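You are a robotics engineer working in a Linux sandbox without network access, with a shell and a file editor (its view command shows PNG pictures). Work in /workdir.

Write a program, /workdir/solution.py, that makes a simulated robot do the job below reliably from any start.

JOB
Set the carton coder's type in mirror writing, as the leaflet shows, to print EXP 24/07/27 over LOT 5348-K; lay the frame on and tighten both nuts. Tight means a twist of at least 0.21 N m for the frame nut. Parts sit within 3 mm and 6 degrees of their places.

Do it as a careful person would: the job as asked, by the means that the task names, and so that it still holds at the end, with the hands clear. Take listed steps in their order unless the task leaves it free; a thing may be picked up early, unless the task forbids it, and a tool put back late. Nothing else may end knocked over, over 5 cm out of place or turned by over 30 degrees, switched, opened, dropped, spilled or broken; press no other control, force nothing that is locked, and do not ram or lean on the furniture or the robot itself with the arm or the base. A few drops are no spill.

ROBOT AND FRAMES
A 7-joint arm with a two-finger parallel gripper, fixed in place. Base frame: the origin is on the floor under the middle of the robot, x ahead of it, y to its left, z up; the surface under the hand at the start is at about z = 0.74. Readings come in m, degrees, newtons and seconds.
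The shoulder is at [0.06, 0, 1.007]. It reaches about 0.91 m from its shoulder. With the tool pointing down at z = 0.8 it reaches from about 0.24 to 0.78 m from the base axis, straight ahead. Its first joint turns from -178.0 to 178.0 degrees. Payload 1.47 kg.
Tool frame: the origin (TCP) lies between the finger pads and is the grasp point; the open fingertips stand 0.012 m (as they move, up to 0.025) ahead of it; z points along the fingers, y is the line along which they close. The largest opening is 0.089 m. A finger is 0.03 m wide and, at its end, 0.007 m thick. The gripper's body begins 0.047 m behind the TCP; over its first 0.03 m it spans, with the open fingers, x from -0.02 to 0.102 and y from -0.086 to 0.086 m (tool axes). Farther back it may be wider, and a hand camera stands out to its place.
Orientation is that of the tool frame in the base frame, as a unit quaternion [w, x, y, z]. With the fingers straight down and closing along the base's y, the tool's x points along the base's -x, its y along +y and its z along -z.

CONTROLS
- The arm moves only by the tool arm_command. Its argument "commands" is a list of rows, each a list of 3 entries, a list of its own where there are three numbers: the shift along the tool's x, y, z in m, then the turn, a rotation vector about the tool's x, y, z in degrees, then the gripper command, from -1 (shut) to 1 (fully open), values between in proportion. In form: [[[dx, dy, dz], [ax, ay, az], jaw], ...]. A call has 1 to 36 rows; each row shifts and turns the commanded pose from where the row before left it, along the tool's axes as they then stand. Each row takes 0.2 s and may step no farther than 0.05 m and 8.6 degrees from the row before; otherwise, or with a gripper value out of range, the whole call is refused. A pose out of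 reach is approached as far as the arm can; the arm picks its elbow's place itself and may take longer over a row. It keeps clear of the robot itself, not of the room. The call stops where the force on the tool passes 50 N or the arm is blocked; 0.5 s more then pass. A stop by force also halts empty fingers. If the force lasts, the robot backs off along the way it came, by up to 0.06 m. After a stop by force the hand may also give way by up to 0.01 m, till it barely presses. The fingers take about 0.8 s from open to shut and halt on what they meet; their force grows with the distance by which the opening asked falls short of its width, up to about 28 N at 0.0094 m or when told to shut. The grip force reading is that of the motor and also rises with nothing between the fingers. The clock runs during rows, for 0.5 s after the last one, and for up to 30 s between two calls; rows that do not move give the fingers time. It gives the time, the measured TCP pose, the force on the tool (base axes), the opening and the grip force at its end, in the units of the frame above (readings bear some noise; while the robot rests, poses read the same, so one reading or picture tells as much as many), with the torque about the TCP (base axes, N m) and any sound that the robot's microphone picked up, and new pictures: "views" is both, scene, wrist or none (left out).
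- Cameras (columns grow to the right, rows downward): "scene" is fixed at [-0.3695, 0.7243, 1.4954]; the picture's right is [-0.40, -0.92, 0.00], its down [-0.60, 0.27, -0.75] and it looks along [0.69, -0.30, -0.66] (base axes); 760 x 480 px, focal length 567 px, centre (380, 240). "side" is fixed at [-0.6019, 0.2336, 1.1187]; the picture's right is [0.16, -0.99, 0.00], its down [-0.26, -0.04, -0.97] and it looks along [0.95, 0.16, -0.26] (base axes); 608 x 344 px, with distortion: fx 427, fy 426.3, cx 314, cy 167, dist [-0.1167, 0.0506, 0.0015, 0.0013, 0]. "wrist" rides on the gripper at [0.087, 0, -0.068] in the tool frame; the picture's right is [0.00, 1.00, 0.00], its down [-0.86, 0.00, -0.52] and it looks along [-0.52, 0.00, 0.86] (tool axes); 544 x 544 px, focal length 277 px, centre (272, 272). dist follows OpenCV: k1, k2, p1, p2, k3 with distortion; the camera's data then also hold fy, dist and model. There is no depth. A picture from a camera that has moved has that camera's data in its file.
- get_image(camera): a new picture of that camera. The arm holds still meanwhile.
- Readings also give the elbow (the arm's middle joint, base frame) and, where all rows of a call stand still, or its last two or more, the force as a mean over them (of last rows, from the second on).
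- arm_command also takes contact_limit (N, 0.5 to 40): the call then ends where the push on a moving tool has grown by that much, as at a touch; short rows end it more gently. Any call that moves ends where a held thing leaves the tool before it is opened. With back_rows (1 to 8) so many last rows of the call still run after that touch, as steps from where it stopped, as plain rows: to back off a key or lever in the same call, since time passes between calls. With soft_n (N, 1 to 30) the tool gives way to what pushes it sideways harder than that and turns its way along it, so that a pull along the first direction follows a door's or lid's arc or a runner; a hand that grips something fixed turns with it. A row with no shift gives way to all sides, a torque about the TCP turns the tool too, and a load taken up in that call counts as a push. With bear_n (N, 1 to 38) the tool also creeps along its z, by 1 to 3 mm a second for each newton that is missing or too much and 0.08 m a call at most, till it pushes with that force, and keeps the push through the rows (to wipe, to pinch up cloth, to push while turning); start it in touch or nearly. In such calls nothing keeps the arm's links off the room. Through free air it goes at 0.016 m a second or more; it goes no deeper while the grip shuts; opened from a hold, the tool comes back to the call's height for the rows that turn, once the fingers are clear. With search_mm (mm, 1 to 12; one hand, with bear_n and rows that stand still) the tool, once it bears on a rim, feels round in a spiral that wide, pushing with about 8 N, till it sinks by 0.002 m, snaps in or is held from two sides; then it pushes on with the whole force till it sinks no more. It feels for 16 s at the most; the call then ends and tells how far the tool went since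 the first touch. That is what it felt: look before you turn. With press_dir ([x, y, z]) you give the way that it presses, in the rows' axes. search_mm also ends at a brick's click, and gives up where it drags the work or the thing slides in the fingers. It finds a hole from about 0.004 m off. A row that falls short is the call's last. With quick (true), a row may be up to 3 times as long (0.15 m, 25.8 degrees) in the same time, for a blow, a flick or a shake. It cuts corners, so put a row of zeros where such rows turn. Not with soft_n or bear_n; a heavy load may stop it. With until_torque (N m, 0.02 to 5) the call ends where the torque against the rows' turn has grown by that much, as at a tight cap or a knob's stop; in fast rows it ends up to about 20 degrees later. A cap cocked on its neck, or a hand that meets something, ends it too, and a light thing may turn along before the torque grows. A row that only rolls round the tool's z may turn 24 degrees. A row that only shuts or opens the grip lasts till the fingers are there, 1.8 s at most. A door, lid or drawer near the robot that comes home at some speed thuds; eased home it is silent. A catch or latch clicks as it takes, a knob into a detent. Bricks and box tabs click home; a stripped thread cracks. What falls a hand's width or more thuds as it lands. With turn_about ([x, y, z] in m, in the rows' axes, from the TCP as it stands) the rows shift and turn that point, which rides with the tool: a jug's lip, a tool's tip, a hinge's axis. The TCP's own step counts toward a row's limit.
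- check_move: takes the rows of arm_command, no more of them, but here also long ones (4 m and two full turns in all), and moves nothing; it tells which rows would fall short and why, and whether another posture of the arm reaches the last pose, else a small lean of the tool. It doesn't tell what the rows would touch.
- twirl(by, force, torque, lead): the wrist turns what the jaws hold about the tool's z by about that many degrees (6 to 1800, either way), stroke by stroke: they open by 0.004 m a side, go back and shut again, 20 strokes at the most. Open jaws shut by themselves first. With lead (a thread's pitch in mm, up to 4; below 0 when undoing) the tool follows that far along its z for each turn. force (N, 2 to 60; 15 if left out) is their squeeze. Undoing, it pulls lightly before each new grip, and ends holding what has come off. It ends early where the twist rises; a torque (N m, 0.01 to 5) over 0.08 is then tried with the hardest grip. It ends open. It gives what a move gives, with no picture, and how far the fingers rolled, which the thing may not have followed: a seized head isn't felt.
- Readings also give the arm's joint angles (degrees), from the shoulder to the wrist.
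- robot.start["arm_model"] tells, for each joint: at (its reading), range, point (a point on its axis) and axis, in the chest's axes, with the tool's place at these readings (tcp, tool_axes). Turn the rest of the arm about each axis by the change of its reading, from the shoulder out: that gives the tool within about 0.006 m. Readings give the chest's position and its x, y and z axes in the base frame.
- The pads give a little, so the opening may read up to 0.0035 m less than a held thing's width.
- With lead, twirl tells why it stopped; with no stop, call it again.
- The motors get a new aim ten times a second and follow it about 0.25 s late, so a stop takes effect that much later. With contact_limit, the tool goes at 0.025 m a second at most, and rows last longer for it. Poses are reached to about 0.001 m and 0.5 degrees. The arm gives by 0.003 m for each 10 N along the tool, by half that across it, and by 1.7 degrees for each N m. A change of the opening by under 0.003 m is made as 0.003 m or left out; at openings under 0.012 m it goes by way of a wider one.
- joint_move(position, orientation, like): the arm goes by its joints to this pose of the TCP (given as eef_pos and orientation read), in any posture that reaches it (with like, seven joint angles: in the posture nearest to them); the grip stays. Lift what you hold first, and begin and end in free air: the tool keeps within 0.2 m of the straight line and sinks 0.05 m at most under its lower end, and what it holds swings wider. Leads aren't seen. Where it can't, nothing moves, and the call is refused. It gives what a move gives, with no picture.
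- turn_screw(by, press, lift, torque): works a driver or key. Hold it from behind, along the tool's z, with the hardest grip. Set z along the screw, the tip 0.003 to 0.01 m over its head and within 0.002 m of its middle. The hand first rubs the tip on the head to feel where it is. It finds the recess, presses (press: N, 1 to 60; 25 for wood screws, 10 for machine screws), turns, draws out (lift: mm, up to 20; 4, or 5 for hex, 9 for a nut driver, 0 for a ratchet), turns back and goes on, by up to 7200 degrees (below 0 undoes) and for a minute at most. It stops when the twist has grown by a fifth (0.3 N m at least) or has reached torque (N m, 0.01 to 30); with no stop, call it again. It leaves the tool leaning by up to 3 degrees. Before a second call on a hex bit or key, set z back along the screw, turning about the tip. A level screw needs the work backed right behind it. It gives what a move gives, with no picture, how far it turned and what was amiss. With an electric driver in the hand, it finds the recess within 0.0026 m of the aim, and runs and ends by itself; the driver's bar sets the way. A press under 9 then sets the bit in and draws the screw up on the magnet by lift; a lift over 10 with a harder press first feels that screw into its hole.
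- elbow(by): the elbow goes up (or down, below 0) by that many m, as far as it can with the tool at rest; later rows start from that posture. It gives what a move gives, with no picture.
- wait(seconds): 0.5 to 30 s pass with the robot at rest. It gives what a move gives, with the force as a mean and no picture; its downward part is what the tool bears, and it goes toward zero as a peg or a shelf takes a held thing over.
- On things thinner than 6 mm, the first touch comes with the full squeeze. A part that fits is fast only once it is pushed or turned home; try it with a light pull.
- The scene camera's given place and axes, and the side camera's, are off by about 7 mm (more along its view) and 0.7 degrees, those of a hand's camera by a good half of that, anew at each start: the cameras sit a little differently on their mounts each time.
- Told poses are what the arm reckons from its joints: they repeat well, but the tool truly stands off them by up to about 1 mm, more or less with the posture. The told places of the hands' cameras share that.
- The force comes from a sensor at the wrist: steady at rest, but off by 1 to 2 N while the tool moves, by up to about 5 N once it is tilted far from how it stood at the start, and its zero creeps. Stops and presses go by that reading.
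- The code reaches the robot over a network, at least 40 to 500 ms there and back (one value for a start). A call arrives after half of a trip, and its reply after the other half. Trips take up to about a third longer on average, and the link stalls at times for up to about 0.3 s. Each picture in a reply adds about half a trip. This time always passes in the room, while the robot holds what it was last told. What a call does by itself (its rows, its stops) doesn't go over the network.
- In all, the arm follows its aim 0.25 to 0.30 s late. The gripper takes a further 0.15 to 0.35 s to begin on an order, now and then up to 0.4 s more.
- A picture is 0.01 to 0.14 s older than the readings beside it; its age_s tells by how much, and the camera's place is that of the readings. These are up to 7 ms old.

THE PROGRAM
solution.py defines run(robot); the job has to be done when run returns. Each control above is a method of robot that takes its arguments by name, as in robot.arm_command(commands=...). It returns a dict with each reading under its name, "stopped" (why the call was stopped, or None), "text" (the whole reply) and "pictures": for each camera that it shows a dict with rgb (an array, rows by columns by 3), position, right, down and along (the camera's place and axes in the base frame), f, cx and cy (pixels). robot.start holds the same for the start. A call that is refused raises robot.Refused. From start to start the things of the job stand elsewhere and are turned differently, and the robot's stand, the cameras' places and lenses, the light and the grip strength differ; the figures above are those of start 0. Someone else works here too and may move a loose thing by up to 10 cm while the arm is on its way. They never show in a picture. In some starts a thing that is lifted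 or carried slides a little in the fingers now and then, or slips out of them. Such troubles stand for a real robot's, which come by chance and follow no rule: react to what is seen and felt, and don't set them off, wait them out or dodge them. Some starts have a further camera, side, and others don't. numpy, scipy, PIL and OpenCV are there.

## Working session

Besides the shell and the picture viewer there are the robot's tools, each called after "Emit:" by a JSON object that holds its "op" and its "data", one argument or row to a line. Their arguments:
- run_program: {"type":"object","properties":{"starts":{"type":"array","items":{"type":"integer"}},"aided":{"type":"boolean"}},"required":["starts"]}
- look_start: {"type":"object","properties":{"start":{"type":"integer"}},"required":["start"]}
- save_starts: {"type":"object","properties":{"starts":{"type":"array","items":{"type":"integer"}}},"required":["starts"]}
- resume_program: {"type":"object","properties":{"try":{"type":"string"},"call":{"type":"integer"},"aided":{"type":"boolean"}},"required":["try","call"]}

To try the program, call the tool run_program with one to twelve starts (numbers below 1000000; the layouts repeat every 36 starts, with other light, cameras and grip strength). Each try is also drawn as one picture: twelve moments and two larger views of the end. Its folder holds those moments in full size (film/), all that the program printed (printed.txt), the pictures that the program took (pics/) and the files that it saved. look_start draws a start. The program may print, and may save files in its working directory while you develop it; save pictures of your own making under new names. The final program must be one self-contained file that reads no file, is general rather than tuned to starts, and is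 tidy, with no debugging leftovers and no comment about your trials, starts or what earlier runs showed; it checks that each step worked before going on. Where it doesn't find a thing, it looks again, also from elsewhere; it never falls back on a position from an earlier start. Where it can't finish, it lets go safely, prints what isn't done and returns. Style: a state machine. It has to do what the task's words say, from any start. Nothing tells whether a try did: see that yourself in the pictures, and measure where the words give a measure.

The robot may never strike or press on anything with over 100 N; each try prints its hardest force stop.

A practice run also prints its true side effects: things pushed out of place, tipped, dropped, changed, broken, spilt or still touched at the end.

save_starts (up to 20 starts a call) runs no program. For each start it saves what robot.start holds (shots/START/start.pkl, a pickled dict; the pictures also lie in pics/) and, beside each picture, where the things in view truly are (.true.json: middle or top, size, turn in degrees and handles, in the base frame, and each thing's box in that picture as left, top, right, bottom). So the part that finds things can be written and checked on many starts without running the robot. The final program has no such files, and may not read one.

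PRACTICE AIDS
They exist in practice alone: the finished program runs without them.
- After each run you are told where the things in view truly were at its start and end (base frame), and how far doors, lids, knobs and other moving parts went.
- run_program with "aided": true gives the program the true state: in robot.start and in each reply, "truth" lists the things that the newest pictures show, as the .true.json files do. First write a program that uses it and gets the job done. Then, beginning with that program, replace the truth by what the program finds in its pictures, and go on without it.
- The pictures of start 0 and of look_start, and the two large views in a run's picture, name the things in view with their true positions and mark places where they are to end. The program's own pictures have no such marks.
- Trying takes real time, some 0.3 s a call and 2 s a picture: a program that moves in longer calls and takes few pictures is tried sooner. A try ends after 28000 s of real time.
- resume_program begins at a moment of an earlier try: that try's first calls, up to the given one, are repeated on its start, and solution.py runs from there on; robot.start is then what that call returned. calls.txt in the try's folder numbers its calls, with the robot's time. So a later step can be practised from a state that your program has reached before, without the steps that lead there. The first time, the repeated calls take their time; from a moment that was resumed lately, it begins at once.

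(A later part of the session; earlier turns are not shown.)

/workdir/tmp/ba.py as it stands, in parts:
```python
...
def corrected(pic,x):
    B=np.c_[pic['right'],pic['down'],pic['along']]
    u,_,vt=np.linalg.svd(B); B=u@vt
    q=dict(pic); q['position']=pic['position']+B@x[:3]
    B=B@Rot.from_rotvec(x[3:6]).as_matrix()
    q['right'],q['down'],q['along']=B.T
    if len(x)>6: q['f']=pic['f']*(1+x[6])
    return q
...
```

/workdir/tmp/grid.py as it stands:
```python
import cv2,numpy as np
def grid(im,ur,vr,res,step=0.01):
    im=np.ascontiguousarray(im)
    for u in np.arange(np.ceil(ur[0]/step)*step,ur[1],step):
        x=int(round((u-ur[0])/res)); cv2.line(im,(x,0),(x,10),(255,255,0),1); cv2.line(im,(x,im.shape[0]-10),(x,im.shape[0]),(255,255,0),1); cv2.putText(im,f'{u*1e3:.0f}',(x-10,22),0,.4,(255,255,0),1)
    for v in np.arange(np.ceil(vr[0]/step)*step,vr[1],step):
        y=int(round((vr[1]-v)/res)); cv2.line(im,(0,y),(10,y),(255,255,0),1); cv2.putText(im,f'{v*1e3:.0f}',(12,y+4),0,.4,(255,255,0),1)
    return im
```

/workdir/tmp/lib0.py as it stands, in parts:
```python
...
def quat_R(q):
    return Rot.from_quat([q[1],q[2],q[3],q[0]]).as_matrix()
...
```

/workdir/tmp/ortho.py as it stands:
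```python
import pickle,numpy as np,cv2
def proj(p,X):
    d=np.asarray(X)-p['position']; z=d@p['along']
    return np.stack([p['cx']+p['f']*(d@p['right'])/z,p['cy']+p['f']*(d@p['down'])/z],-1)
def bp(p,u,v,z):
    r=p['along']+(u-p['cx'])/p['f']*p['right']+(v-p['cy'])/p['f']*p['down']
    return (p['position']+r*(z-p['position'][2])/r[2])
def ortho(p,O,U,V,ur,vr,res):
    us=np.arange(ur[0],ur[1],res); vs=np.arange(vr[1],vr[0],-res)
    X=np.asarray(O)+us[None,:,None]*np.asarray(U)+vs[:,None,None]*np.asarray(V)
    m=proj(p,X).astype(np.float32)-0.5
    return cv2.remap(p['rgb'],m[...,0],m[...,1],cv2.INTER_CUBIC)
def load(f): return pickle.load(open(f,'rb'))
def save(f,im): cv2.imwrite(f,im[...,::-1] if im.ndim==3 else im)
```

```bash
cd /workdir
python3 - <<'E'
import sys; sys.path.insert(0,'/workdir/tmp')
from ortho import *
from grid import grid
from ba import corrected
import pickle
x=np.load('tmp/x0.npy')
U=np.array([.7071,-.7071,0]); V=np.array([.7071,.7071,0]);C=np.array([0.393,0.461,0])-.017*U-.007*V
out=[]
for r,n in [('005','b5'),('005','b6')]:
    p=corrected(load(f'runs/{r}_start0/{n}.pkl')['pic'],x)
    ur,vr=(-.065,.105),(0.005,.056)
    g=ortho(p,C+[0,0,.76],U,V,ur,vr,0.0001)
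    g=np.clip(255*(g/160.)**.7,0,255).astype(np.uint8)
    out.append(grid(g,ur,vr,0.0001,0.0095))
save('tmp/m1.png',np.vstack(out))
from lib0 import *
for s in range(0,36,6):
    d=pickle.load(open(f'shots/{s}/start.pkl','rb')); p=d['pictures']['wrist']; R=quat_R(d['orientation'])
    print((R.T@(p['position']-d['eef_pos'])*1e3).round(1),(R.T@p['along']).round(3))
E
```

```text
[ 86.4   0.4 -68.4] [-0.518  0.001  0.856]
[ 86.8   0.6 -68.1] [-0.517 -0.     0.856]
[ 86.5  -0.7 -67.7] [-0.517  0.001  0.856]
[ 86.2  -0.4 -68.2] [-0.517 -0.001  0.856]
[ 86.    0.  -68.1] [-0.517  0.001  0.856]
[ 87.2   0.  -68. ] [-0.516 -0.     0.856]
```

View /workdir/tmp/m1.png

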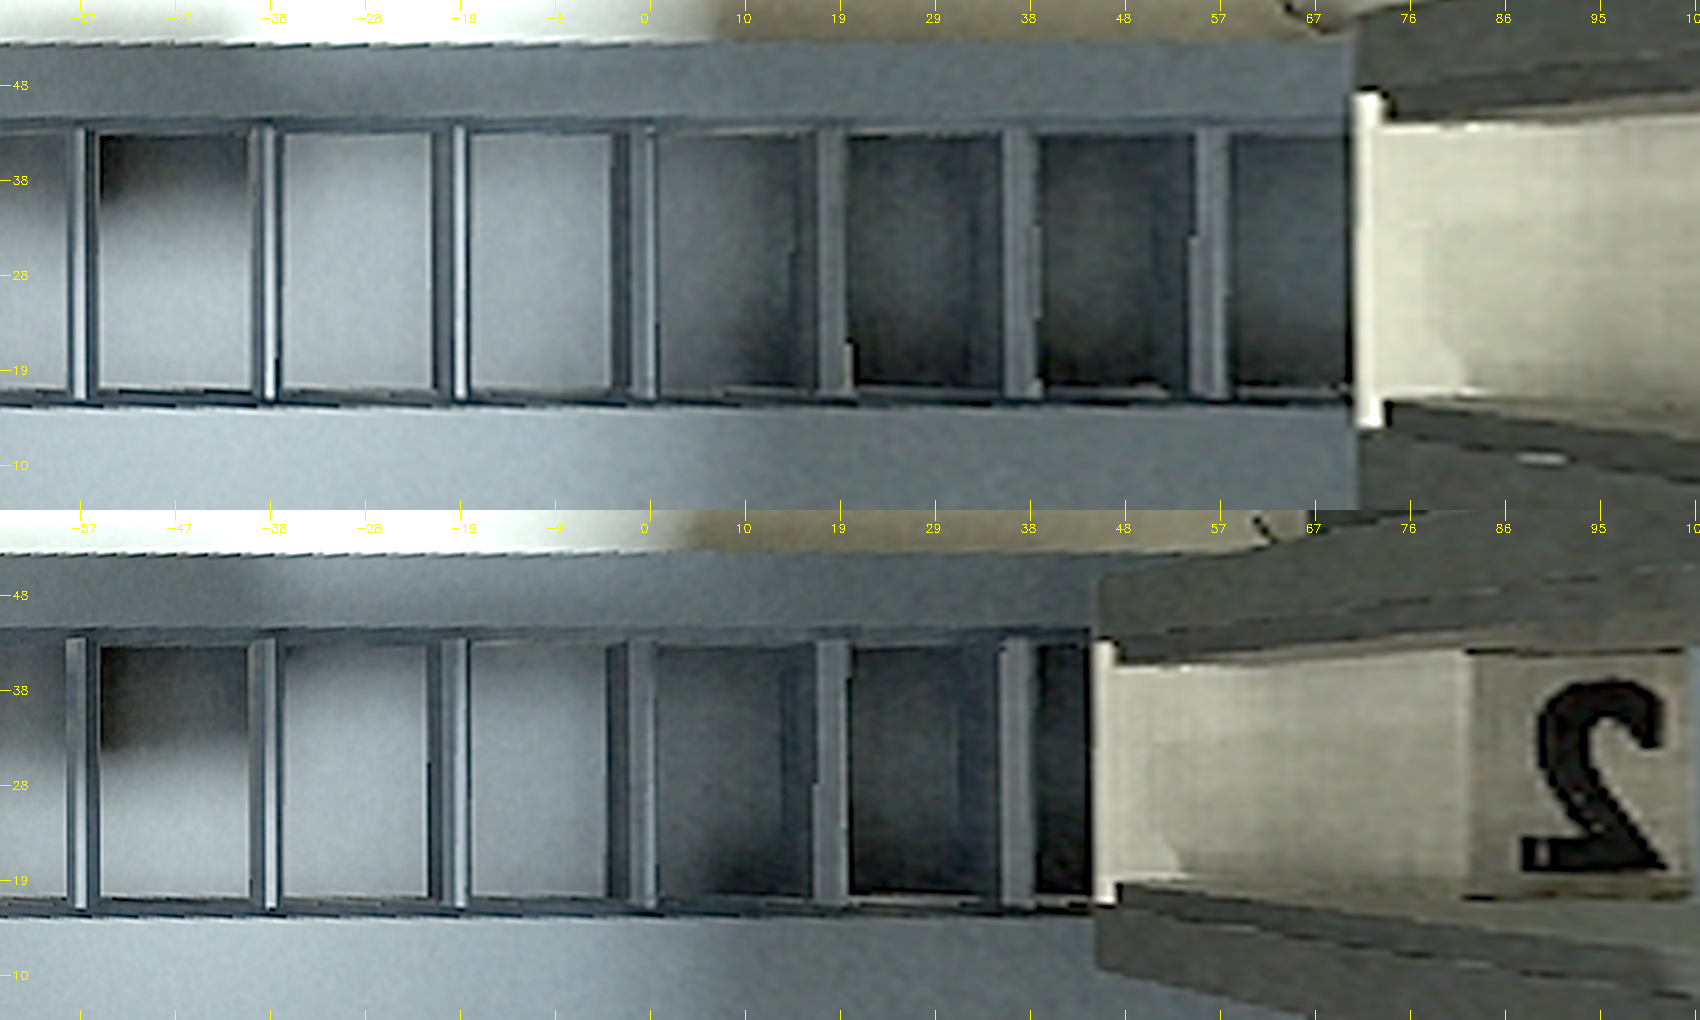

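```bash
cd /workdir; mkdir -p src
cat > src/1_base.py <<'E'
"""Sets the carton coder's type in mirror writing, lays the frame on and tightens both nuts.

The program is a state machine (class Job). All parts are found in the pictures of the wrist
camera, which is first calibrated on the type holder. Lengths are in m and angles in degrees;
a pose is a 4 x 4 matrix in the base frame.
"""
from dataclasses import dataclass

import cv2
import numpy as np
from scipy.optimize import least_squares
from scipy.spatial.transform import Rotation

# --------------------------------------------------------------------------------------------
# The robot and the parts

BENCH_Z = 0.74
SHOULDER = np.array([0.06, 0.0, 1.007])
ARM_LENGTH = 0.632          # from the shoulder to the wrist, less a reserve
HAND_LENGTH = 0.247         # from the wrist to the TCP, along the tool ...
HAND_OFFSET = 0.076         # ... and across it
CAMERA_IN_TOOL = np.array([0.087, 0.0, -0.068])
FULL_OPENING = 0.089
FINGER_HALF_WIDTH = 0.015

# The holder's frame lies in the middle of its top: x along the rows, y towards the EXP row.
HOLDER_HEIGHT = 0.020
HOLDER_HALF = (0.155, 0.052)
POCKET_PITCH = 0.019
POCKET_DEPTH = 0.008
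ROW_Y = 0.030
STUD_X = 0.135

# A block's frame lies in the middle of its face, x along the line of print.
BLOCK_HEIGHT = 0.0325
BLOCK_DEPTH = 0.018
FOOT_DEPTH = 0.026
FOOT_HEIGHT = 0.008
NARROW, WIDE = 0.015, 0.034
TRAY_FLOOR = 0.004

FRAME_THICKNESS = 0.006
WINDOW_HALF = (0.0963, 0.010)
HANDLE_HALF = (0.035, 0.0035)
HANDLE_HEIGHT = 0.013

NUT_RADIUS = 0.0135
NUT_HEIGHT = 0.016

# The two lines, each set from right to left, as seen from above.
LINES = ((ROW_Y, ("EXP", "2", "4", "/", "0", "7", "/", "2", "7")),
         (-ROW_Y, ("LOT", "5", "3", "4", "8", "-", "K", "blank")))

UP = np.array([0.0, 0.0, 1.0])


def block_width(label):
    return WIDE if len(label) > 1 else NARROW


def pockets():
    """(label, x, y) of every pocket, in the order of setting."""
    result = []
    for y, labels in LINES:
        right = 5 * POCKET_PITCH
        for label in labels:
            span = POCKET_PITCH * (2 if block_width(label) == WIDE else 1)
            result.append((label, right - span / 2, y))
            right -= span
    return result


def tip_reach(opening):
    """How far the fingertips stand ahead of the TCP at this opening."""
    return float(np.interp(opening, (0.0, 0.018, 0.027, 0.044, 0.062, 0.075, 0.089),
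                           (0.024, 0.0248, 0.0246, 0.0235, 0.0205, 0.0169, 0.012)))


# --------------------------------------------------------------------------------------------
# Geometry

def wrap(angle):
    return (angle + 180.0) % 360.0 - 180.0


def turn(vector):
    """The rotation matrix of a rotation vector."""
    return Rotation.from_rotvec(vector, degrees=True).as_matrix()


def turn_vector(matrix):
    return Rotation.from_matrix(matrix[:3, :3]).as_rotvec(degrees=True)


def pose_of(position=(0.0, 0.0, 0.0), axes=np.eye(3)):
    pose = np.eye(4)
    pose[:3, :3], pose[:3, 3] = axes, position
    return pose


def level_pose(x, y, z, yaw=0.0):
    return pose_of((x, y, z), turn((0.0, 0.0, yaw)))


def shifted(pose, shift):
    """The pose moved along the base's axes."""
    return pose_of(pose[:3, 3] + shift, pose[:3, :3])


def inverse(pose):
    return pose_of(-pose[:3, :3].T @ pose[:3, 3], pose[:3, :3].T)


def apply(pose, points):
    return np.asarray(points, float) @ pose[:3, :3].T + pose[:3, 3]


def yaw_of(pose):
    return float(np.degrees(np.arctan2(pose[1, 0], pose[0, 0])))


def direction(yaw):
    return np.array([np.cos(np.radians(yaw)), np.sin(np.radians(yaw)), 0.0])


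def azimuth(point):
    """The direction in which the shoulder sees a point."""
    return float(np.degrees(np.arctan2(point[1] - SHOULDER[1], point[0] - SHOULDER[0])))


def radius(point):
    return float(np.hypot(point[0] - SHOULDER[0], point[1] - SHOULDER[1]))


def apart(a, b):
    """The level distance between two poses."""
    return float(np.linalg.norm(a[:2, 3] - b[:2, 3]))


def tool_axes(heading, lean=0.0):
    """The tool pointing down with its x along the heading, then leaned to point that way."""
    return turn((0.0, 0.0, heading)) @ np.diag([1.0, -1.0, -1.0]) @ turn((0.0, lean, 0.0))


def split_axes(axes):
    """Splits the tool's axes into a heading and the rotation vector that tilts it from plumb."""
    hinge = np.cross(-UP, axes[:3, 2])
    size = np.linalg.norm(hinge)
    tilt = hinge / size * np.degrees(np.arctan2(size, -axes[2, 2])) if size > 1e-9 else np.zeros(3)
    return yaw_of(turn(-tilt) @ axes[:3, :3]), tilt


def within_reach(tool):
    """Whether the arm is long enough for this pose, and neither folded up nor wound up."""
    along = tool[:3, 2]
    wrist = tool[:3, 3] - HAND_LENGTH * along - SHOULDER
    across = np.linalg.norm(wrist - (wrist @ along) * along)
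    length = np.hypot(across - HAND_OFFSET, wrist @ along)
    winding = wrap(split_axes(tool)[0] - azimuth(wrist + SHOULDER))
    return length < ARM_LENGTH and np.hypot(*wrist[:2]) > 0.19 and abs(winding) < 155.0


def box_corners(low, high):
    return np.array([(x, y, z) for x in (low[0], high[0]) for y in (low[1], high[1])
                     for z in (low[2], high[2])])
E
cat > src/2_picture.py <<'E'


# --------------------------------------------------------------------------------------------
# Pictures

BENCH_COLOUR = np.array([0.82, 1.0, 0.85], np.float32)


def camera_pose(shot):
    left, _, right = np.linalg.svd(np.column_stack([shot["right"], shot["down"], shot["along"]]))
    return pose_of(shot["position"], left @ right)


def bench_tint(rgb):
    """The colour of the green bench in a picture, or None where too little of it shows."""
    smooth = cv2.blur(rgb, (5, 5))[::4, ::4] + 1.0
    red, green, blue = np.moveaxis(np.log(smooth), 2, 0)
    bench = (green - (red + blue) / 2 > 0.12) & (green - red > 0.1) & (smooth[..., 1] > 40)
    return np.median(smooth[bench], axis=0) if bench.mean() > 0.03 else None


class Picture:
    """A picture with its camera, its colours balanced so that the bench always looks alike."""

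    def __init__(self, shot, tint=None):
        rgb = np.asarray(shot["rgb"], np.float32)
        own = bench_tint(rgb)
        self.tint = next(t for t in (own, tint, BENCH_COLOUR * rgb.mean()) if t is not None)
        self.rgb = (rgb * (BENCH_COLOUR / self.tint)).astype(np.float32)
        self.grey = self.rgb.mean(axis=2)
        logs = np.log(cv2.GaussianBlur(self.rgb, (0, 0), 1.0) + 0.01)
        self.bright = np.exp(logs[..., 1])
        self.red = logs[..., 0] - logs[..., 1]
        self.blue = logs[..., 2] - logs[..., 1]
        self.clear = np.ones(self.grey.shape, np.float32)
        self.focal = np.array([shot["f"], shot.get("fy", shot["f"])])
        self.centre = np.array([shot["cx"], shot["cy"]]) - 0.5
        self.distortion = np.asarray(shot.get("dist", np.zeros(5)), float)
        self.told = camera_pose(shot)

    @property
    def camera(self):
        return self.told

    def project(self, points, camera=None):
        local = apply(inverse(self.camera if camera is None else camera), points)
        flat = np.clip(local[..., :2] / np.maximum(local[..., 2:], 1e-3), -3.0, 3.0)
        if self.distortion.any():
            k1, k2, p1, p2, k3 = self.distortion[:5]
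            x, y = flat[..., 0], flat[..., 1]
            square = x * x + y * y
            bend = np.minimum(square, 2.0)
            scale = 1 + bend * (k1 + bend * (k2 + bend * k3))
            flat = np.stack([x * scale + 2 * p1 * x * y + p2 * (square + 2 * x * x),
                             y * scale + 2 * p2 * x * y + p1 * (square + 2 * y * y)], axis=-1)
        return flat * self.focal + self.centre

    @staticmethod
    def sample(image, pixels):
        return cv2.remap(image, np.asarray(pixels, np.float32), None, cv2.INTER_LINEAR)

    def shows(self, points):
        """For each point, whether it lies in the picture and not behind the hand."""
        return self.sample(self.clear, self.project(np.atleast_2d(points))[None])[0] > 0.99

    def top_view(self, plane, half, step):
        """The pixels that show a grid on the plane's xy; rows run along y, columns along x."""
        return self.project(apply(plane, grid(half, step)))


class WristPicture(Picture):
    """A picture of the hand's camera; its place follows from the tool's and from the mount."""

    def __init__(self, reading, mount, tint=None):
        super().__init__(reading["pictures"]["wrist"], tint)
        self.mount = mount
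        self.tool = pose_of(reading["eef_pos"], self.told[:3, :3] @ mount.told[:3, :3].T)
        self.opening = reading["width"]
        for part in hand_parts(self.opening):
            outline = cv2.convexHull(self.project(apply(self.tool, part)).astype(np.int32))
            cv2.fillConvexPoly(self.clear, outline, 0.0)
        self.clear = cv2.erode(self.clear, np.ones((5, 5)), borderValue=0.0)

    @property
    def camera(self):
        return self.tool @ self.mount.pose


class Mount:
    """Where the wrist camera sits on the tool: as told, and as calibrated."""

    def __init__(self, reading):
        w, x, y, z = reading["orientation"]
        axes = Rotation.from_quat([x, y, z, w]).as_matrix()
        seen = camera_pose(reading["pictures"]["wrist"])
        self.told = pose_of(CAMERA_IN_TOOL, axes.T @ seen[:3, :3])
        self.pose = self.told.copy()


def hand_parts(opening):
    """Convex sets of points that enclose the hand, in the tool's frame."""
    half, tip = opening / 2, tip_reach(opening)
    parts = [box_corners((-0.03, -0.06, -0.11), (0.038, 0.06, -0.0535))]
    for side in (-1.0, 1.0):
        finger = box_corners((-0.015, half, tip - 0.042), (0.015, half + 0.009, tip))
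        link = np.vstack([box_corners((-0.016, half + 0.002, tip - 0.06), (0.016, half + 0.016, tip - 0.022)),
                          box_corners((-0.02, half + 0.004, tip - 0.065), (0.02, half + 0.024, tip - 0.042))])
        lever = np.vstack([link[8:], box_corners((-0.02, 0.012, -0.08), (0.02, 0.075, -0.06))])
        parts += [part * (1.0, side, 1.0) for part in (finger, link, lever)]
    return parts


def grid(half, step):
    """The points of a level grid round the origin, with an odd count each way."""
    xs, ys = (np.arange(-round(h / step), round(h / step) + 1) * step for h in half)
    x, y = np.meshgrid(xs, ys)
    return np.stack([x, y, np.zeros_like(x)], axis=-1)


def in_rectangle(points, half, soft, middle=(0.0, 0.0)):
    """1 inside the rectangle and 0 outside, with an edge of that width."""
    depth = np.minimum(half[0] - abs(points[..., 0] - middle[0]), half[1] - abs(points[..., 1] - middle[1]))
    return np.clip(depth / soft + 0.5, 0.0, 1.0)


def match_turned(view, step, pattern, extent, yaws):
    """Slides a pattern, given as weights by place, over a top view at each yaw.

    Returns the best score at each place of the view and the yaw that gives it.
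    """
    points = grid((extent, extent), step)
    best, best_yaw = np.full(view.shape, -np.inf, np.float32), np.zeros(view.shape, np.float32)
    for yaw in yaws:
        kernel = pattern(points @ turn((0.0, 0.0, yaw))).astype(np.float32)
        score = cv2.filter2D(view, -1, kernel, borderType=cv2.BORDER_CONSTANT)
        best_yaw[score > best] = yaw
        best = np.maximum(best, score)
    return best, best_yaw


def peaks(score, step, floor, spacing):
    """(x, y, row, column) of the local maxima of a score map, the best first."""
    size = 2 * round(spacing / step) + 1
    rows, columns = np.nonzero((score >= cv2.dilate(score, np.ones((size, size)))) & (score > floor))
    order = np.argsort(-score[rows, columns])
    return [((c - score.shape[1] // 2) * step, (r - score.shape[0] // 2) * step, r, c)
            for r, c in zip(rows[order], columns[order])]


def contrast(inside, around):
    """Weights that give the mean over one area less the mean over another."""
    return inside / inside.sum() - around / around.sum()


# --------------------------------------------------------------------------------------------
# Fitting a part's edges to pictures

COLOUR, DARKER, BRIGHTER, CREST = range(4)      # what an edge looks like, going outward


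@dataclass
class Edges:
    """Points on a part's edges, in its own frame."""
    points: np.ndarray
    along: np.ndarray
    outward: np.ndarray
    kind: np.ndarray

    @staticmethod
    def line(start, end, outward, kind=COLOUR, spacing=0.003):
        start, end = np.asarray(start, float), np.asarray(end, float)
        length = np.linalg.norm(end - start)
        count = max(2, round(length / spacing))
        points = start + np.outer((np.arange(count) + 0.5) / count, end - start)
        return Edges(points, np.tile((end - start) / length, (count, 1)),
                     np.tile(np.asarray(outward, float), (count, 1)), np.full(count, kind))

    @staticmethod
    def circle(middle, size, kind=COLOUR, count=36):
        outward = np.array([direction(360.0 * i / count) for i in range(count)])
        return Edges(middle + size * outward, np.cross(UP, outward), outward, np.full(count, kind))

    @staticmethod
    def join(parts):
        return Edges(*(np.concatenate([getattr(p, name) for p in parts])
                       for name in ("points", "along", "outward", "kind")))

    def select(self, keep):
        return Edges(self.points[keep], self.along[keep], self.outward[keep], self.kind[keep])


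def trace(picture, pose, edges, reach):
    """Looks across each edge point, up to reach pixels, for where the edge is in the picture.

    Returns the points that were found, their pixels, the edges' normals and weights.
    """
    pixels = picture.project(apply(pose, edges.points))
    along = picture.project(apply(pose, edges.points + 1e-4 * edges.along)) - pixels
    along /= np.linalg.norm(along, axis=1, keepdims=True) + 1e-12
    normal = along[:, ::-1] * (1.0, -1.0)
    outward = picture.project(apply(pose, edges.points + 1e-4 * edges.outward)) - pixels
    normal *= np.where((normal * outward).sum(axis=1) < 0, -1.0, 1.0)[:, None]

    offsets = np.arange(-reach - 2.5, reach + 2.51, 0.5)
    line = pixels[:, None] + offsets[None, :, None] * normal[:, None]
    profile = np.mean([picture.sample(picture.rgb, line + s * along[:, None]) for s in (-2, -1, 0, 1, 2)], axis=0)
    step = profile[:, 6:-2] - profile[:, 2:-6]
    grey = profile.mean(axis=2)
    crest = grey[:, 4:-4] - np.maximum(grey[:, :-8], grey[:, 8:]) / 2 - (grey[:, :-8] + grey[:, 8:]) / 4
    strength = np.choose(edges.kind[:, None], [np.linalg.norm(step, axis=2) / np.sqrt(3),
                                               -step.mean(axis=2), step.mean(axis=2), crest])
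    offsets = offsets[4:-4]
    middle = strength[:, 1:-1]
    is_peak = (middle >= strength[:, :-2]) & (middle >= strength[:, 2:])
    best = 1 + np.argmax(middle * is_peak * np.exp(-0.5 * (offsets[1:-1] / reach) ** 2), axis=1)
    rows = np.arange(len(best))
    before, top, after = (strength[rows, best + k] for k in (-1, 0, 1))
    offset = offsets[best] + np.clip(0.25 * (before - after) / np.minimum(before + after - 2 * top, -1e-9), -0.3, 0.3)
    found = is_peak[rows, best - 1] & (top > 0.035) & (picture.sample(picture.clear, line).min(axis=1) > 0.99)
    return (edges.points[found], (pixels + offset[:, None] * normal)[found], normal[found],
            np.sqrt(np.minimum(top[found] / 0.12, 1.0)))


def nudged(pose, change):
    """The pose moved (mm) and turned (degrees) in its own axes."""
    return pose @ pose_of(change[:3] * 1e-3, turn(change[3:]))


@dataclass
class Fit:
    pose: np.ndarray
    share: float        # of the edge points in view, those that lie on an edge in the picture
    count: int


def fit_edges(pictures, model, pose, freedom, reaches=(4.0, 2.5, 1.5), mount=None):
    """Moves a part's pose until its edges lie on those in the pictures.

    model(pose, picture) gives the edges to look for. freedom is how far off the pose may be in
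    its own axes (mm and degrees; 0 holds an axis fixed). With a mount, that is fitted as well.
    """
    spread = np.array(list(freedom) + ([5.0] * 3 + [0.5] * 3 if mount else [0.0] * 6))
    free = spread > 0
    change, traces, edges = np.zeros(12), [], []

    def misses(values):
        change[free] = values
        part = nudged(pose, change[:6])
        if mount:
            mount.pose = nudged(mount.told, change[6:])
        return np.concatenate([((p.project(apply(part, points)) - pixels) * normal).sum(axis=1)
                               for p, (points, pixels, normal, _) in zip(pictures, traces)])

    def costs(values, weights, scale):
        miss = misses(values)
        return np.append(weights * np.sign(miss) * scale * np.sqrt(np.log1p((miss / scale) ** 2)),
                         values / spread[free])

    for reach in reaches:
        part = nudged(pose, change[:6])
        edges = [model(part, p) for p in pictures]
        edges = [e.select(p.shows(apply(part, e.points))) if len(e.points) else e for e, p in zip(edges, pictures)]
        pictures, edges = ([x for x, e in zip(items, edges) if len(e.points)] for items in (pictures, edges))
        traces = [trace(p, part, e, reach) for p, e in zip(pictures, edges)]
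        if sum(len(t[0]) for t in traces) < 6:
            return Fit(pose, 0.0, 0)
        weights = np.concatenate([t[3] for t in traces])
        solution = least_squares(costs, change[free], args=(weights, reach / 3), method="lm",
                                 xtol=1e-4, ftol=1e-5, max_nfev=150)
        change[free] = solution.x
    count = int((abs(misses(change[free])) < 0.8).sum())
    return Fit(nudged(pose, change[:6]), count / sum(len(e.points) for e in edges), count)
E
cat > src/3_holder.py <<'E'


# --------------------------------------------------------------------------------------------
# The holder

def spot_holder(picture, around, extent, step):
    """The dark blue holder's rough pose, but for a half turn, and how well it matches."""
    plane = pose_of((around[0], around[1], BENCH_Z + HOLDER_HEIGHT))
    pixels = picture.top_view(plane, (extent, extent), step)
    blue = (picture.blue - picture.red > 0.12) & (picture.blue > -0.02) & (picture.bright < 1.0)
    view = picture.sample((blue.astype(np.float32) - 0.4) * picture.clear, pixels)

    def pattern(points):
        inside = in_rectangle(points, HOLDER_HALF, step)
        return contrast(inside, in_rectangle(points, np.add(HOLDER_HALF, 0.02), step) - inside)

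    score, yaw = match_turned(view, step, pattern, 0.19, np.arange(0.0, 180.0, 800 * step))
    x, y, row, column = peaks(score, step, -np.inf, 0.05)[0]
    return plane @ level_pose(x, y, 0.0, yaw[row, column]), float(score[row, column])


def divider(x, y):
    return Edges.line((x, y - 0.011, 0), (x, y + 0.011, 0), (1, 0, 0), CREST)


def holder_edges(pose, picture):
    """The edges of the holder's top that can be told apart from this side."""
    eye = apply(inverse(pose), picture.camera[:3, 3])
    hx, hy = HOLDER_HALF
    rim, inner = [], []
    for s in (-1, 1):
        rim += [Edges.line((-hx + 0.004, s * hy, 0), (hx - 0.004, s * hy, 0), (0, s, 0), BRIGHTER, 0.004),
                Edges.line((s * hx, -hy + 0.004, 0), (s * hx, hy - 0.004, 0), (s, 0, 0), BRIGHTER)]
        inner += [Edges.line((-0.092, s * 0.0157, 0), (0.092, s * 0.0157, 0), (0, s, 0), DARKER, 0.004),
                  Edges.line((-0.092, s * 0.0443, 0), (0.092, s * 0.0443, 0), (0, -s, 0), DARKER, 0.004)]
        inner += [Edges.line((e * 0.0945, s * 0.018, 0), (e * 0.0945, s * 0.042, 0), (-e, 0, 0), DARKER)
                  for e in (-1, 1)]
    rim = Edges.join(rim)
    facing = ((eye - rim.points) * rim.outward).sum(axis=1) / eye[2]
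    rim.kind[facing > 0] = DARKER
    crests = Edges.join([divider(i * POCKET_PITCH, y) for y, first in ((ROW_Y, -4), (-ROW_Y, -3))
                         for i in range(first, 4)])
    return Edges.join([rim.select((facing < 0) | (facing > 0.2)), Edges.join(inner),
                       crests.select(abs(crests.points[:, 0] - eye[0]) < 0.4 * eye[2])])


def holder_outline(pose, picture):
    edges = holder_edges(pose, picture)
    return edges.select((abs(edges.points[:, 0]) > 0.15) | (abs(edges.points[:, 1]) > 0.05))


def right_way_round(pose, pictures):
    """The holder's pose with y towards the row that has only one wide pocket."""
    def ribbed(candidate):
        plane = candidate @ pose_of((-4 * POCKET_PITCH, ROW_Y, -0.002))
        total = 0.0
        for picture in pictures:
            pixels = picture.top_view(plane, (0.005, 0.009), 0.0005)
            if picture.sample(picture.clear, pixels).min() > 0.99:
                total += abs(np.diff(picture.sample(picture.grey, pixels).mean(axis=0), 2)).sum()
        return total
    return max((pose, pose @ level_pose(0, 0, 0, 180)), key=ribbed)
E
cat > src/6_arm.py <<'E'


# --------------------------------------------------------------------------------------------
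# The arm

class Arm:
    """Moves the tool through poses, and keeps the last reading and the pose last commanded."""

    MAX_ROWS = 36

    def __init__(self, robot):
        self.robot = robot
        self.mount = Mount(robot.start)
        self.jaw = 1.0
        self.tint = None
        self.note(robot.start, resting=True)

    def note(self, reading, resting=False):
        w, x, y, z = reading["orientation"]
        self.reading = reading
        self.pose = pose_of(reading["eef_pos"], Rotation.from_quat([x, y, z, w]).as_matrix())
        if resting:
            self.aim = self.pose.copy()

    @property
    def opening(self):
        return self.reading["width"]

    def way(self, start, goal, winding, pace):
        """Poses from start to goal, turning the way that the last joint has room for."""
        (first, first_tilt), (last, last_tilt) = split_axes(start), split_axes(goal)
        swing = wrap(last - first)
        expected = winding + wrap(azimuth(goal[:3, 3]) - azimuth(start[:3, 3])) - swing
        if abs(swing) > 20 and abs(expected) > 180:
            swing += 360 * np.sign(expected)
            expected = wrap(expected)
        shift = goal[:3, 3] - start[:3, 3]
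        angle = np.hypot(swing, np.linalg.norm(last_tilt - first_tilt))
        count = int(np.ceil(max(np.linalg.norm(shift) / pace, angle / 7.0, 1.0)))
        poses = [pose_of(start[:3, 3] + t * shift,
                         turn(first_tilt + t * (last_tilt - first_tilt)) @ tool_axes(first + t * swing))
                 for t in np.arange(1, count + 1) / count]
        return poses, expected

    def move(self, *goals, pace=0.04, opening=None, touch=None, rest=0, views=None):
        """Goes through the poses; with touch (N) it stops at a touch. True if it wasn't stopped."""
        if opening is not None:
            self.jaw = float(np.clip(2 * opening / FULL_OPENING - 1, -1.0, 1.0))
        poses, winding = [self.aim], self.reading["joint angles"][6]
        for goal in goals:
            leg, winding = self.way(poses[-1], goal, winding, pace)
            poses += leg
        poses += [poses[-1]] * rest
        steps = [inverse(a) @ b for a, b in zip(poses, poses[1:])]
        rows = [[step[:3, 3].tolist(), turn_vector(step).tolist(), self.jaw] for step in steps]
        for first in range(0, len(rows), self.MAX_ROWS):
            last = min(first + self.MAX_ROWS, len(rows))
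            options = {"contact_limit": touch} if touch else {}
            if views and last == len(rows):
                options["views"] = views
            self.note(self.robot.arm_command(commands=rows[first:last], **options))
            short = "out of reach" in self.reading["text"]
            if self.reading["stopped"] or short:
                light = touch and not short
                self.aim = self.nearest_on(poses[first:last + 1]) if light else self.pose.copy()
                return False
            self.aim = poses[last]
        return True

    def nearest_on(self, poses):
        """The pose on the way through these poses that lies nearest to the tool."""
        options = []
        for a, b in zip(poses, poses[1:]):
            leg = b[:3, 3] - a[:3, 3]
            part = np.clip((self.pose[:3, 3] - a[:3, 3]) @ leg / max(leg @ leg, 1e-12), 0.0, 1.0)
            options.append(shifted(a, part * leg) @ pose_of(axes=turn(part * turn_vector(inverse(a) @ b))))
        return min(options, key=lambda pose: np.linalg.norm(pose[:3, 3] - self.pose[:3, 3]))

    def look(self, *goals, **options):
        """Goes through the poses, comes to rest and takes a picture."""
        self.move(*goals, rest=2, views="wrist", **options)
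        if "wrist" not in self.reading["pictures"]:
            self.move(rest=2, views="wrist")
        picture = WristPicture(self.reading, self.mount, self.tint)
        self.tint = picture.tint
        return picture

    def set_opening(self, opening):
        """Opens or shuts the fingers and waits for them."""
        self.move(opening=opening, rest=1)

    def jump(self, goal):
        """Goes by the joints to a pose in free air, in an upright posture."""
        bearing = azimuth(goal[:3, 3])
        x, y, z, w = Rotation.from_matrix(goal[:3, :3]).as_quat()
        like = [bearing, 10.0, 0.0, 100.0, 0.0, 70.0, wrap(bearing - split_axes(goal)[0])]
        try:
            self.note(self.robot.joint_move(position=goal[:3, 3].tolist(), like=like,
                                            orientation=[float(v) for v in (w, x, y, z)]), resting=True)
        except self.robot.Refused:
            return self.move(goal)
        if not self.reading["stopped"]:
            self.aim = goal.copy()
        return not self.reading["stopped"]
E
cat > build.sh <<'E'
#!/bin/bash
cd /workdir
cat src/[0-9]_*.py > tmp/sol.py
if [ "$1" = final ]; then cp tmp/sol.py solution.py; else cat tmp/sol.py src/${1:-dev}.py > solution.py; fi
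python3 -m py_compile solution.py && wc -l solution.py
E
chmod +x build.sh
cat > src/collect.py <<'E'

import pickle
def viewpoint(point,height=0.22):
    reach=radius(point); heading=azimuth(point)
    axes=tool_axes(heading,np.interp(reach,(0.35,0.6),(0.0,28.0)))
    eye=SHOULDER+direction(heading)*np.clip(reach+0.03,0.40,0.8); eye[2]=BENCH_Z+0.033+height
    return pose_of(eye-axes@CAMERA_IN_TOOL,axes)
def run(robot):
    arm=Arm(robot); log=[]
    def look(tag,*g,**k):
        p=arm.look(*g,**k); r=dict(arm.reading); log.append((tag,r))
        if g and np.linalg.norm(arm.pose[:3,3]-g[-1][:3,3])>.002: print('SHORT',tag,r['text'][-300:])
        return p
    log.append(('start',robot.start))
    c=[spot_holder(Picture(s) if n!='wrist' else WristPicture(robot.start,arm.mount),(0.2,0.1),0.9,0.006) for n,s in robot.start['pictures'].items()]
    H,sc=max(c,key=lambda x:x[1])
    arm.jump(viewpoint(H[:3,3],0.3))
    p=look('over')
    H,sc=spot_holder(p,H[:3,3],0.25,0.002)
    if wrap(yaw_of(H)+90-azimuth(H[:3,3]))>90 or wrap(yaw_of(H)+90-azimuth(H[:3,3]))<-90: H=H@level_pose(0,0,0,180)
    y=yaw_of(H)
    look('cal',viewpoint(H[:3,3],0.17))
    for h in (0,90,180): look('cal',pose_of(H[:3,3]+UP*0.1,tool_axes(y+h)))
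    for u,v in [(-.25,-.15),(-.45,-.1),(-.45,.06),(-.27,.04),(0,.12),(.27,.04),(.45,.04),(.4,-.12),(.2,-.15),(0,-.15)]:
        look('survey',viewpoint(apply(H,(u,v,0))))
    T=robot.start['truth']
    rng=np.random.default_rng(int(H[0,3]*1e4))
    arm.move(shifted(arm.aim,-UP*0.0))
    for t in [T[i] for i in rng.permutation(len(T))[:5]]:
        b=np.array([*t['centre'][:2],t['foot_top_z'][1]])
        for h,l in [(t['yaw']+180,0),(t['yaw'],0),(t['yaw']+90,35)]:
            g=pose_of(b+UP*0.055,tool_axes(h,l))
            if within_reach(g):
                arm.move(shifted(arm.aim,UP*(0.9-arm.aim[2,3])),shifted(g,UP*(0.9-g[2,3])),opening=0.04)
                look('hover',g); break
    pickle.dump(log,open('log.pkl','wb'))
E
./build.sh collect; python3 - <<'E'
import sys,pickle,time; sys.path.insert(0,'tmp')
from sol import *
for s in range(36):
    d=pickle.load(open(f'shots/{s}/start.pkl','rb')); m=Mount(d); t=time.time()
    c=[spot_holder(Picture(p) if n!='wrist' else WristPicture(d,m),(0.2,0.1),0.9,0.006) for n,p in d['pictures'].items()]
    H,sc=max(c,key=lambda x:x[1])
    print(s,H[:2,3].round(3),round(yaw_of(H)),round(radius(H[:3,3]),2),[(round(q,2),round(apart(h,H),2)) for h,q in c],round(time.time()-t,1))
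E
```

```text
639 solution.py
0 [0.38  0.466] 134 0.57 [(0.9, 0.01), (0.92, 0.0), (0.69, 0.01)] 1.2
1 [0.392 0.364] 134 0.49 [(0.91, 0.0), (0.21, 0.48), (0.86, 0.01)] 1.3
2 [0.344 0.352] 134 0.45 [(0.88, 0.0), (0.64, 0.0), (0.84, 0.01)] 1.2
3 [ 0.446 -0.176] 43 0.42 [(0.91, 0.0), (0.7, 0.03), (0.71, 0.05)] 1.2
4 [0.416 0.454] 134 0.58 [(0.91, 0.0), (0.84, 0.02), (0.76, 0.04)] 1.2
5 [0.38  0.334] 134 0.46 [(0.9, 0.0), (0.22, 0.14), (0.8, 0.01)] 1.3
6 [0.302 0.466] 134 0.53 [(0.91, 0.0), (0.9, 0.0), (0.78, 0.01)] 1.2
7 [0.302 0.4  ] 134 0.47 [(0.85, 0.02), (0.88, 0.0), (0.85, 0.02)] 1.2
8 [0.404 0.43 ] 134 0.55 [(0.9, 0.0), (0.2, 0.89), (0.79, 0.01)] 1.2
9 [0.236 0.472] 134 0.5 [(0.89, 0.0), (0.82, 0.01), (0.71, 0.01)] 1.2
10 [0.302 0.448] 134 0.51 [(0.9, 0.0), (0.49, 0.02), (0.83, 0.02)] 1.2
11 [0.362 0.436] 134 0.53 [(0.89, 0.0), (0.89, 0.02), (0.78, 0.02)] 1.2
12 [0.266 0.43 ] 134 0.48 [(0.87, 0.01), (0.43, 0.01), (0.88, 0.0)] 1.2
13 [0.404 0.424] 134 0.55 [(0.85, 0.0), (0.77, 0.01), (0.65, 0.01)] 1.2
14 [0.452 0.178] 91 0.43 [(0.92, 0.0), (0.25, 0.58), (0.84, 0.02)] 1.2
15 [0.26  0.442] 134 0.49 [(0.89, 0.0), (0.41, 0.01), (0.87, 0.01)] 1.3
16 [0.35  0.358] 134 0.46 [(0.89, 0.0), (0.7, 0.01), (0.81, 0.06)] 1.3
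17 [0.368 0.472] 134 0.56 [(0.8, 0.01), (0.87, 0.01), (0.87, 0.0)] 1.2
18 [0.44  0.106] 91 0.39 [(0.72, 0.02), (0.85, 0.0), (0.79, 0.04)] 1.2
19 [ 0.44  -0.002] 91 0.38 [(0.92, 0.0), (0.73, 0.02), (0.83, 0.02)] 1.2
20 [0.446 0.172] 91 0.42 [(0.92, 0.0), (0.43, 0.01), (0.76, 0.01)] 1.2
21 [0.392 0.328] 134 0.47 [(0.91, 0.0), (0.88, 0.02), (0.85, 0.01)] 1.2
22 [0.26  0.424] 134 0.47 [(0.91, 0.0), (0.9, 0.01), (0.62, 0.02)] 1.2
23 [0.296 0.466] 134 0.52 [(0.9, 0.02), (0.9, 0.0), (0.69, 0.01)] 1.2
24 [0.308 0.46 ] 134 0.52 [(0.71, 0.0), (0.63, 0.01), (0.6, 0.08)] 1.2
25 [0.404 0.478] 134 0.59 [(0.89, 0.0), (0.7, 0.03), (0.82, 0.04)] 1.4
26 [0.332 0.436] 134 0.51 [(0.92, 0.0), (0.27, 0.15), (0.8, 0.01)] 1.3
27 [0.272 0.478] 134 0.52 [(0.83, 0.0), (0.81, 0.03), (0.69, 0.03)] 1.2
28 [0.452 0.076] 91 0.4 [(0.9, 0.0), (0.89, 0.01), (0.58, 0.04)] 1.2
29 [0.23 0.46] 134 0.49 [(0.91, 0.0), (0.21, 0.84), (0.63, 0.01)] 1.2
30 [0.44  0.034] 91 0.38 [(0.93, 0.0), (0.53, 0.03), (0.74, 0.03)] 1.2
31 [0.308 0.472] 134 0.53 [(0.9, 0.01), (0.91, 0.0), (0.67, 0.03)] 1.2
32 [0.452 0.394] 134 0.56 [(0.87, 0.0), (0.85, 0.01), (0.83, 0.01)] 1.2
33 [0.374 0.4  ] 134 0.51 [(0.9, 0.0), (0.61, 0.0), (0.64, 0.03)] 1.2
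34 [0.248 0.442] 134 0.48 [(0.9, 0.0), (0.76, 0.02), (0.69, 0.03)] 1.1
35 [0.362 0.466] 134 0.56 [(0.91, 0.0), (0.9, 0.01), (0.74, 0.02)] 1.1
```

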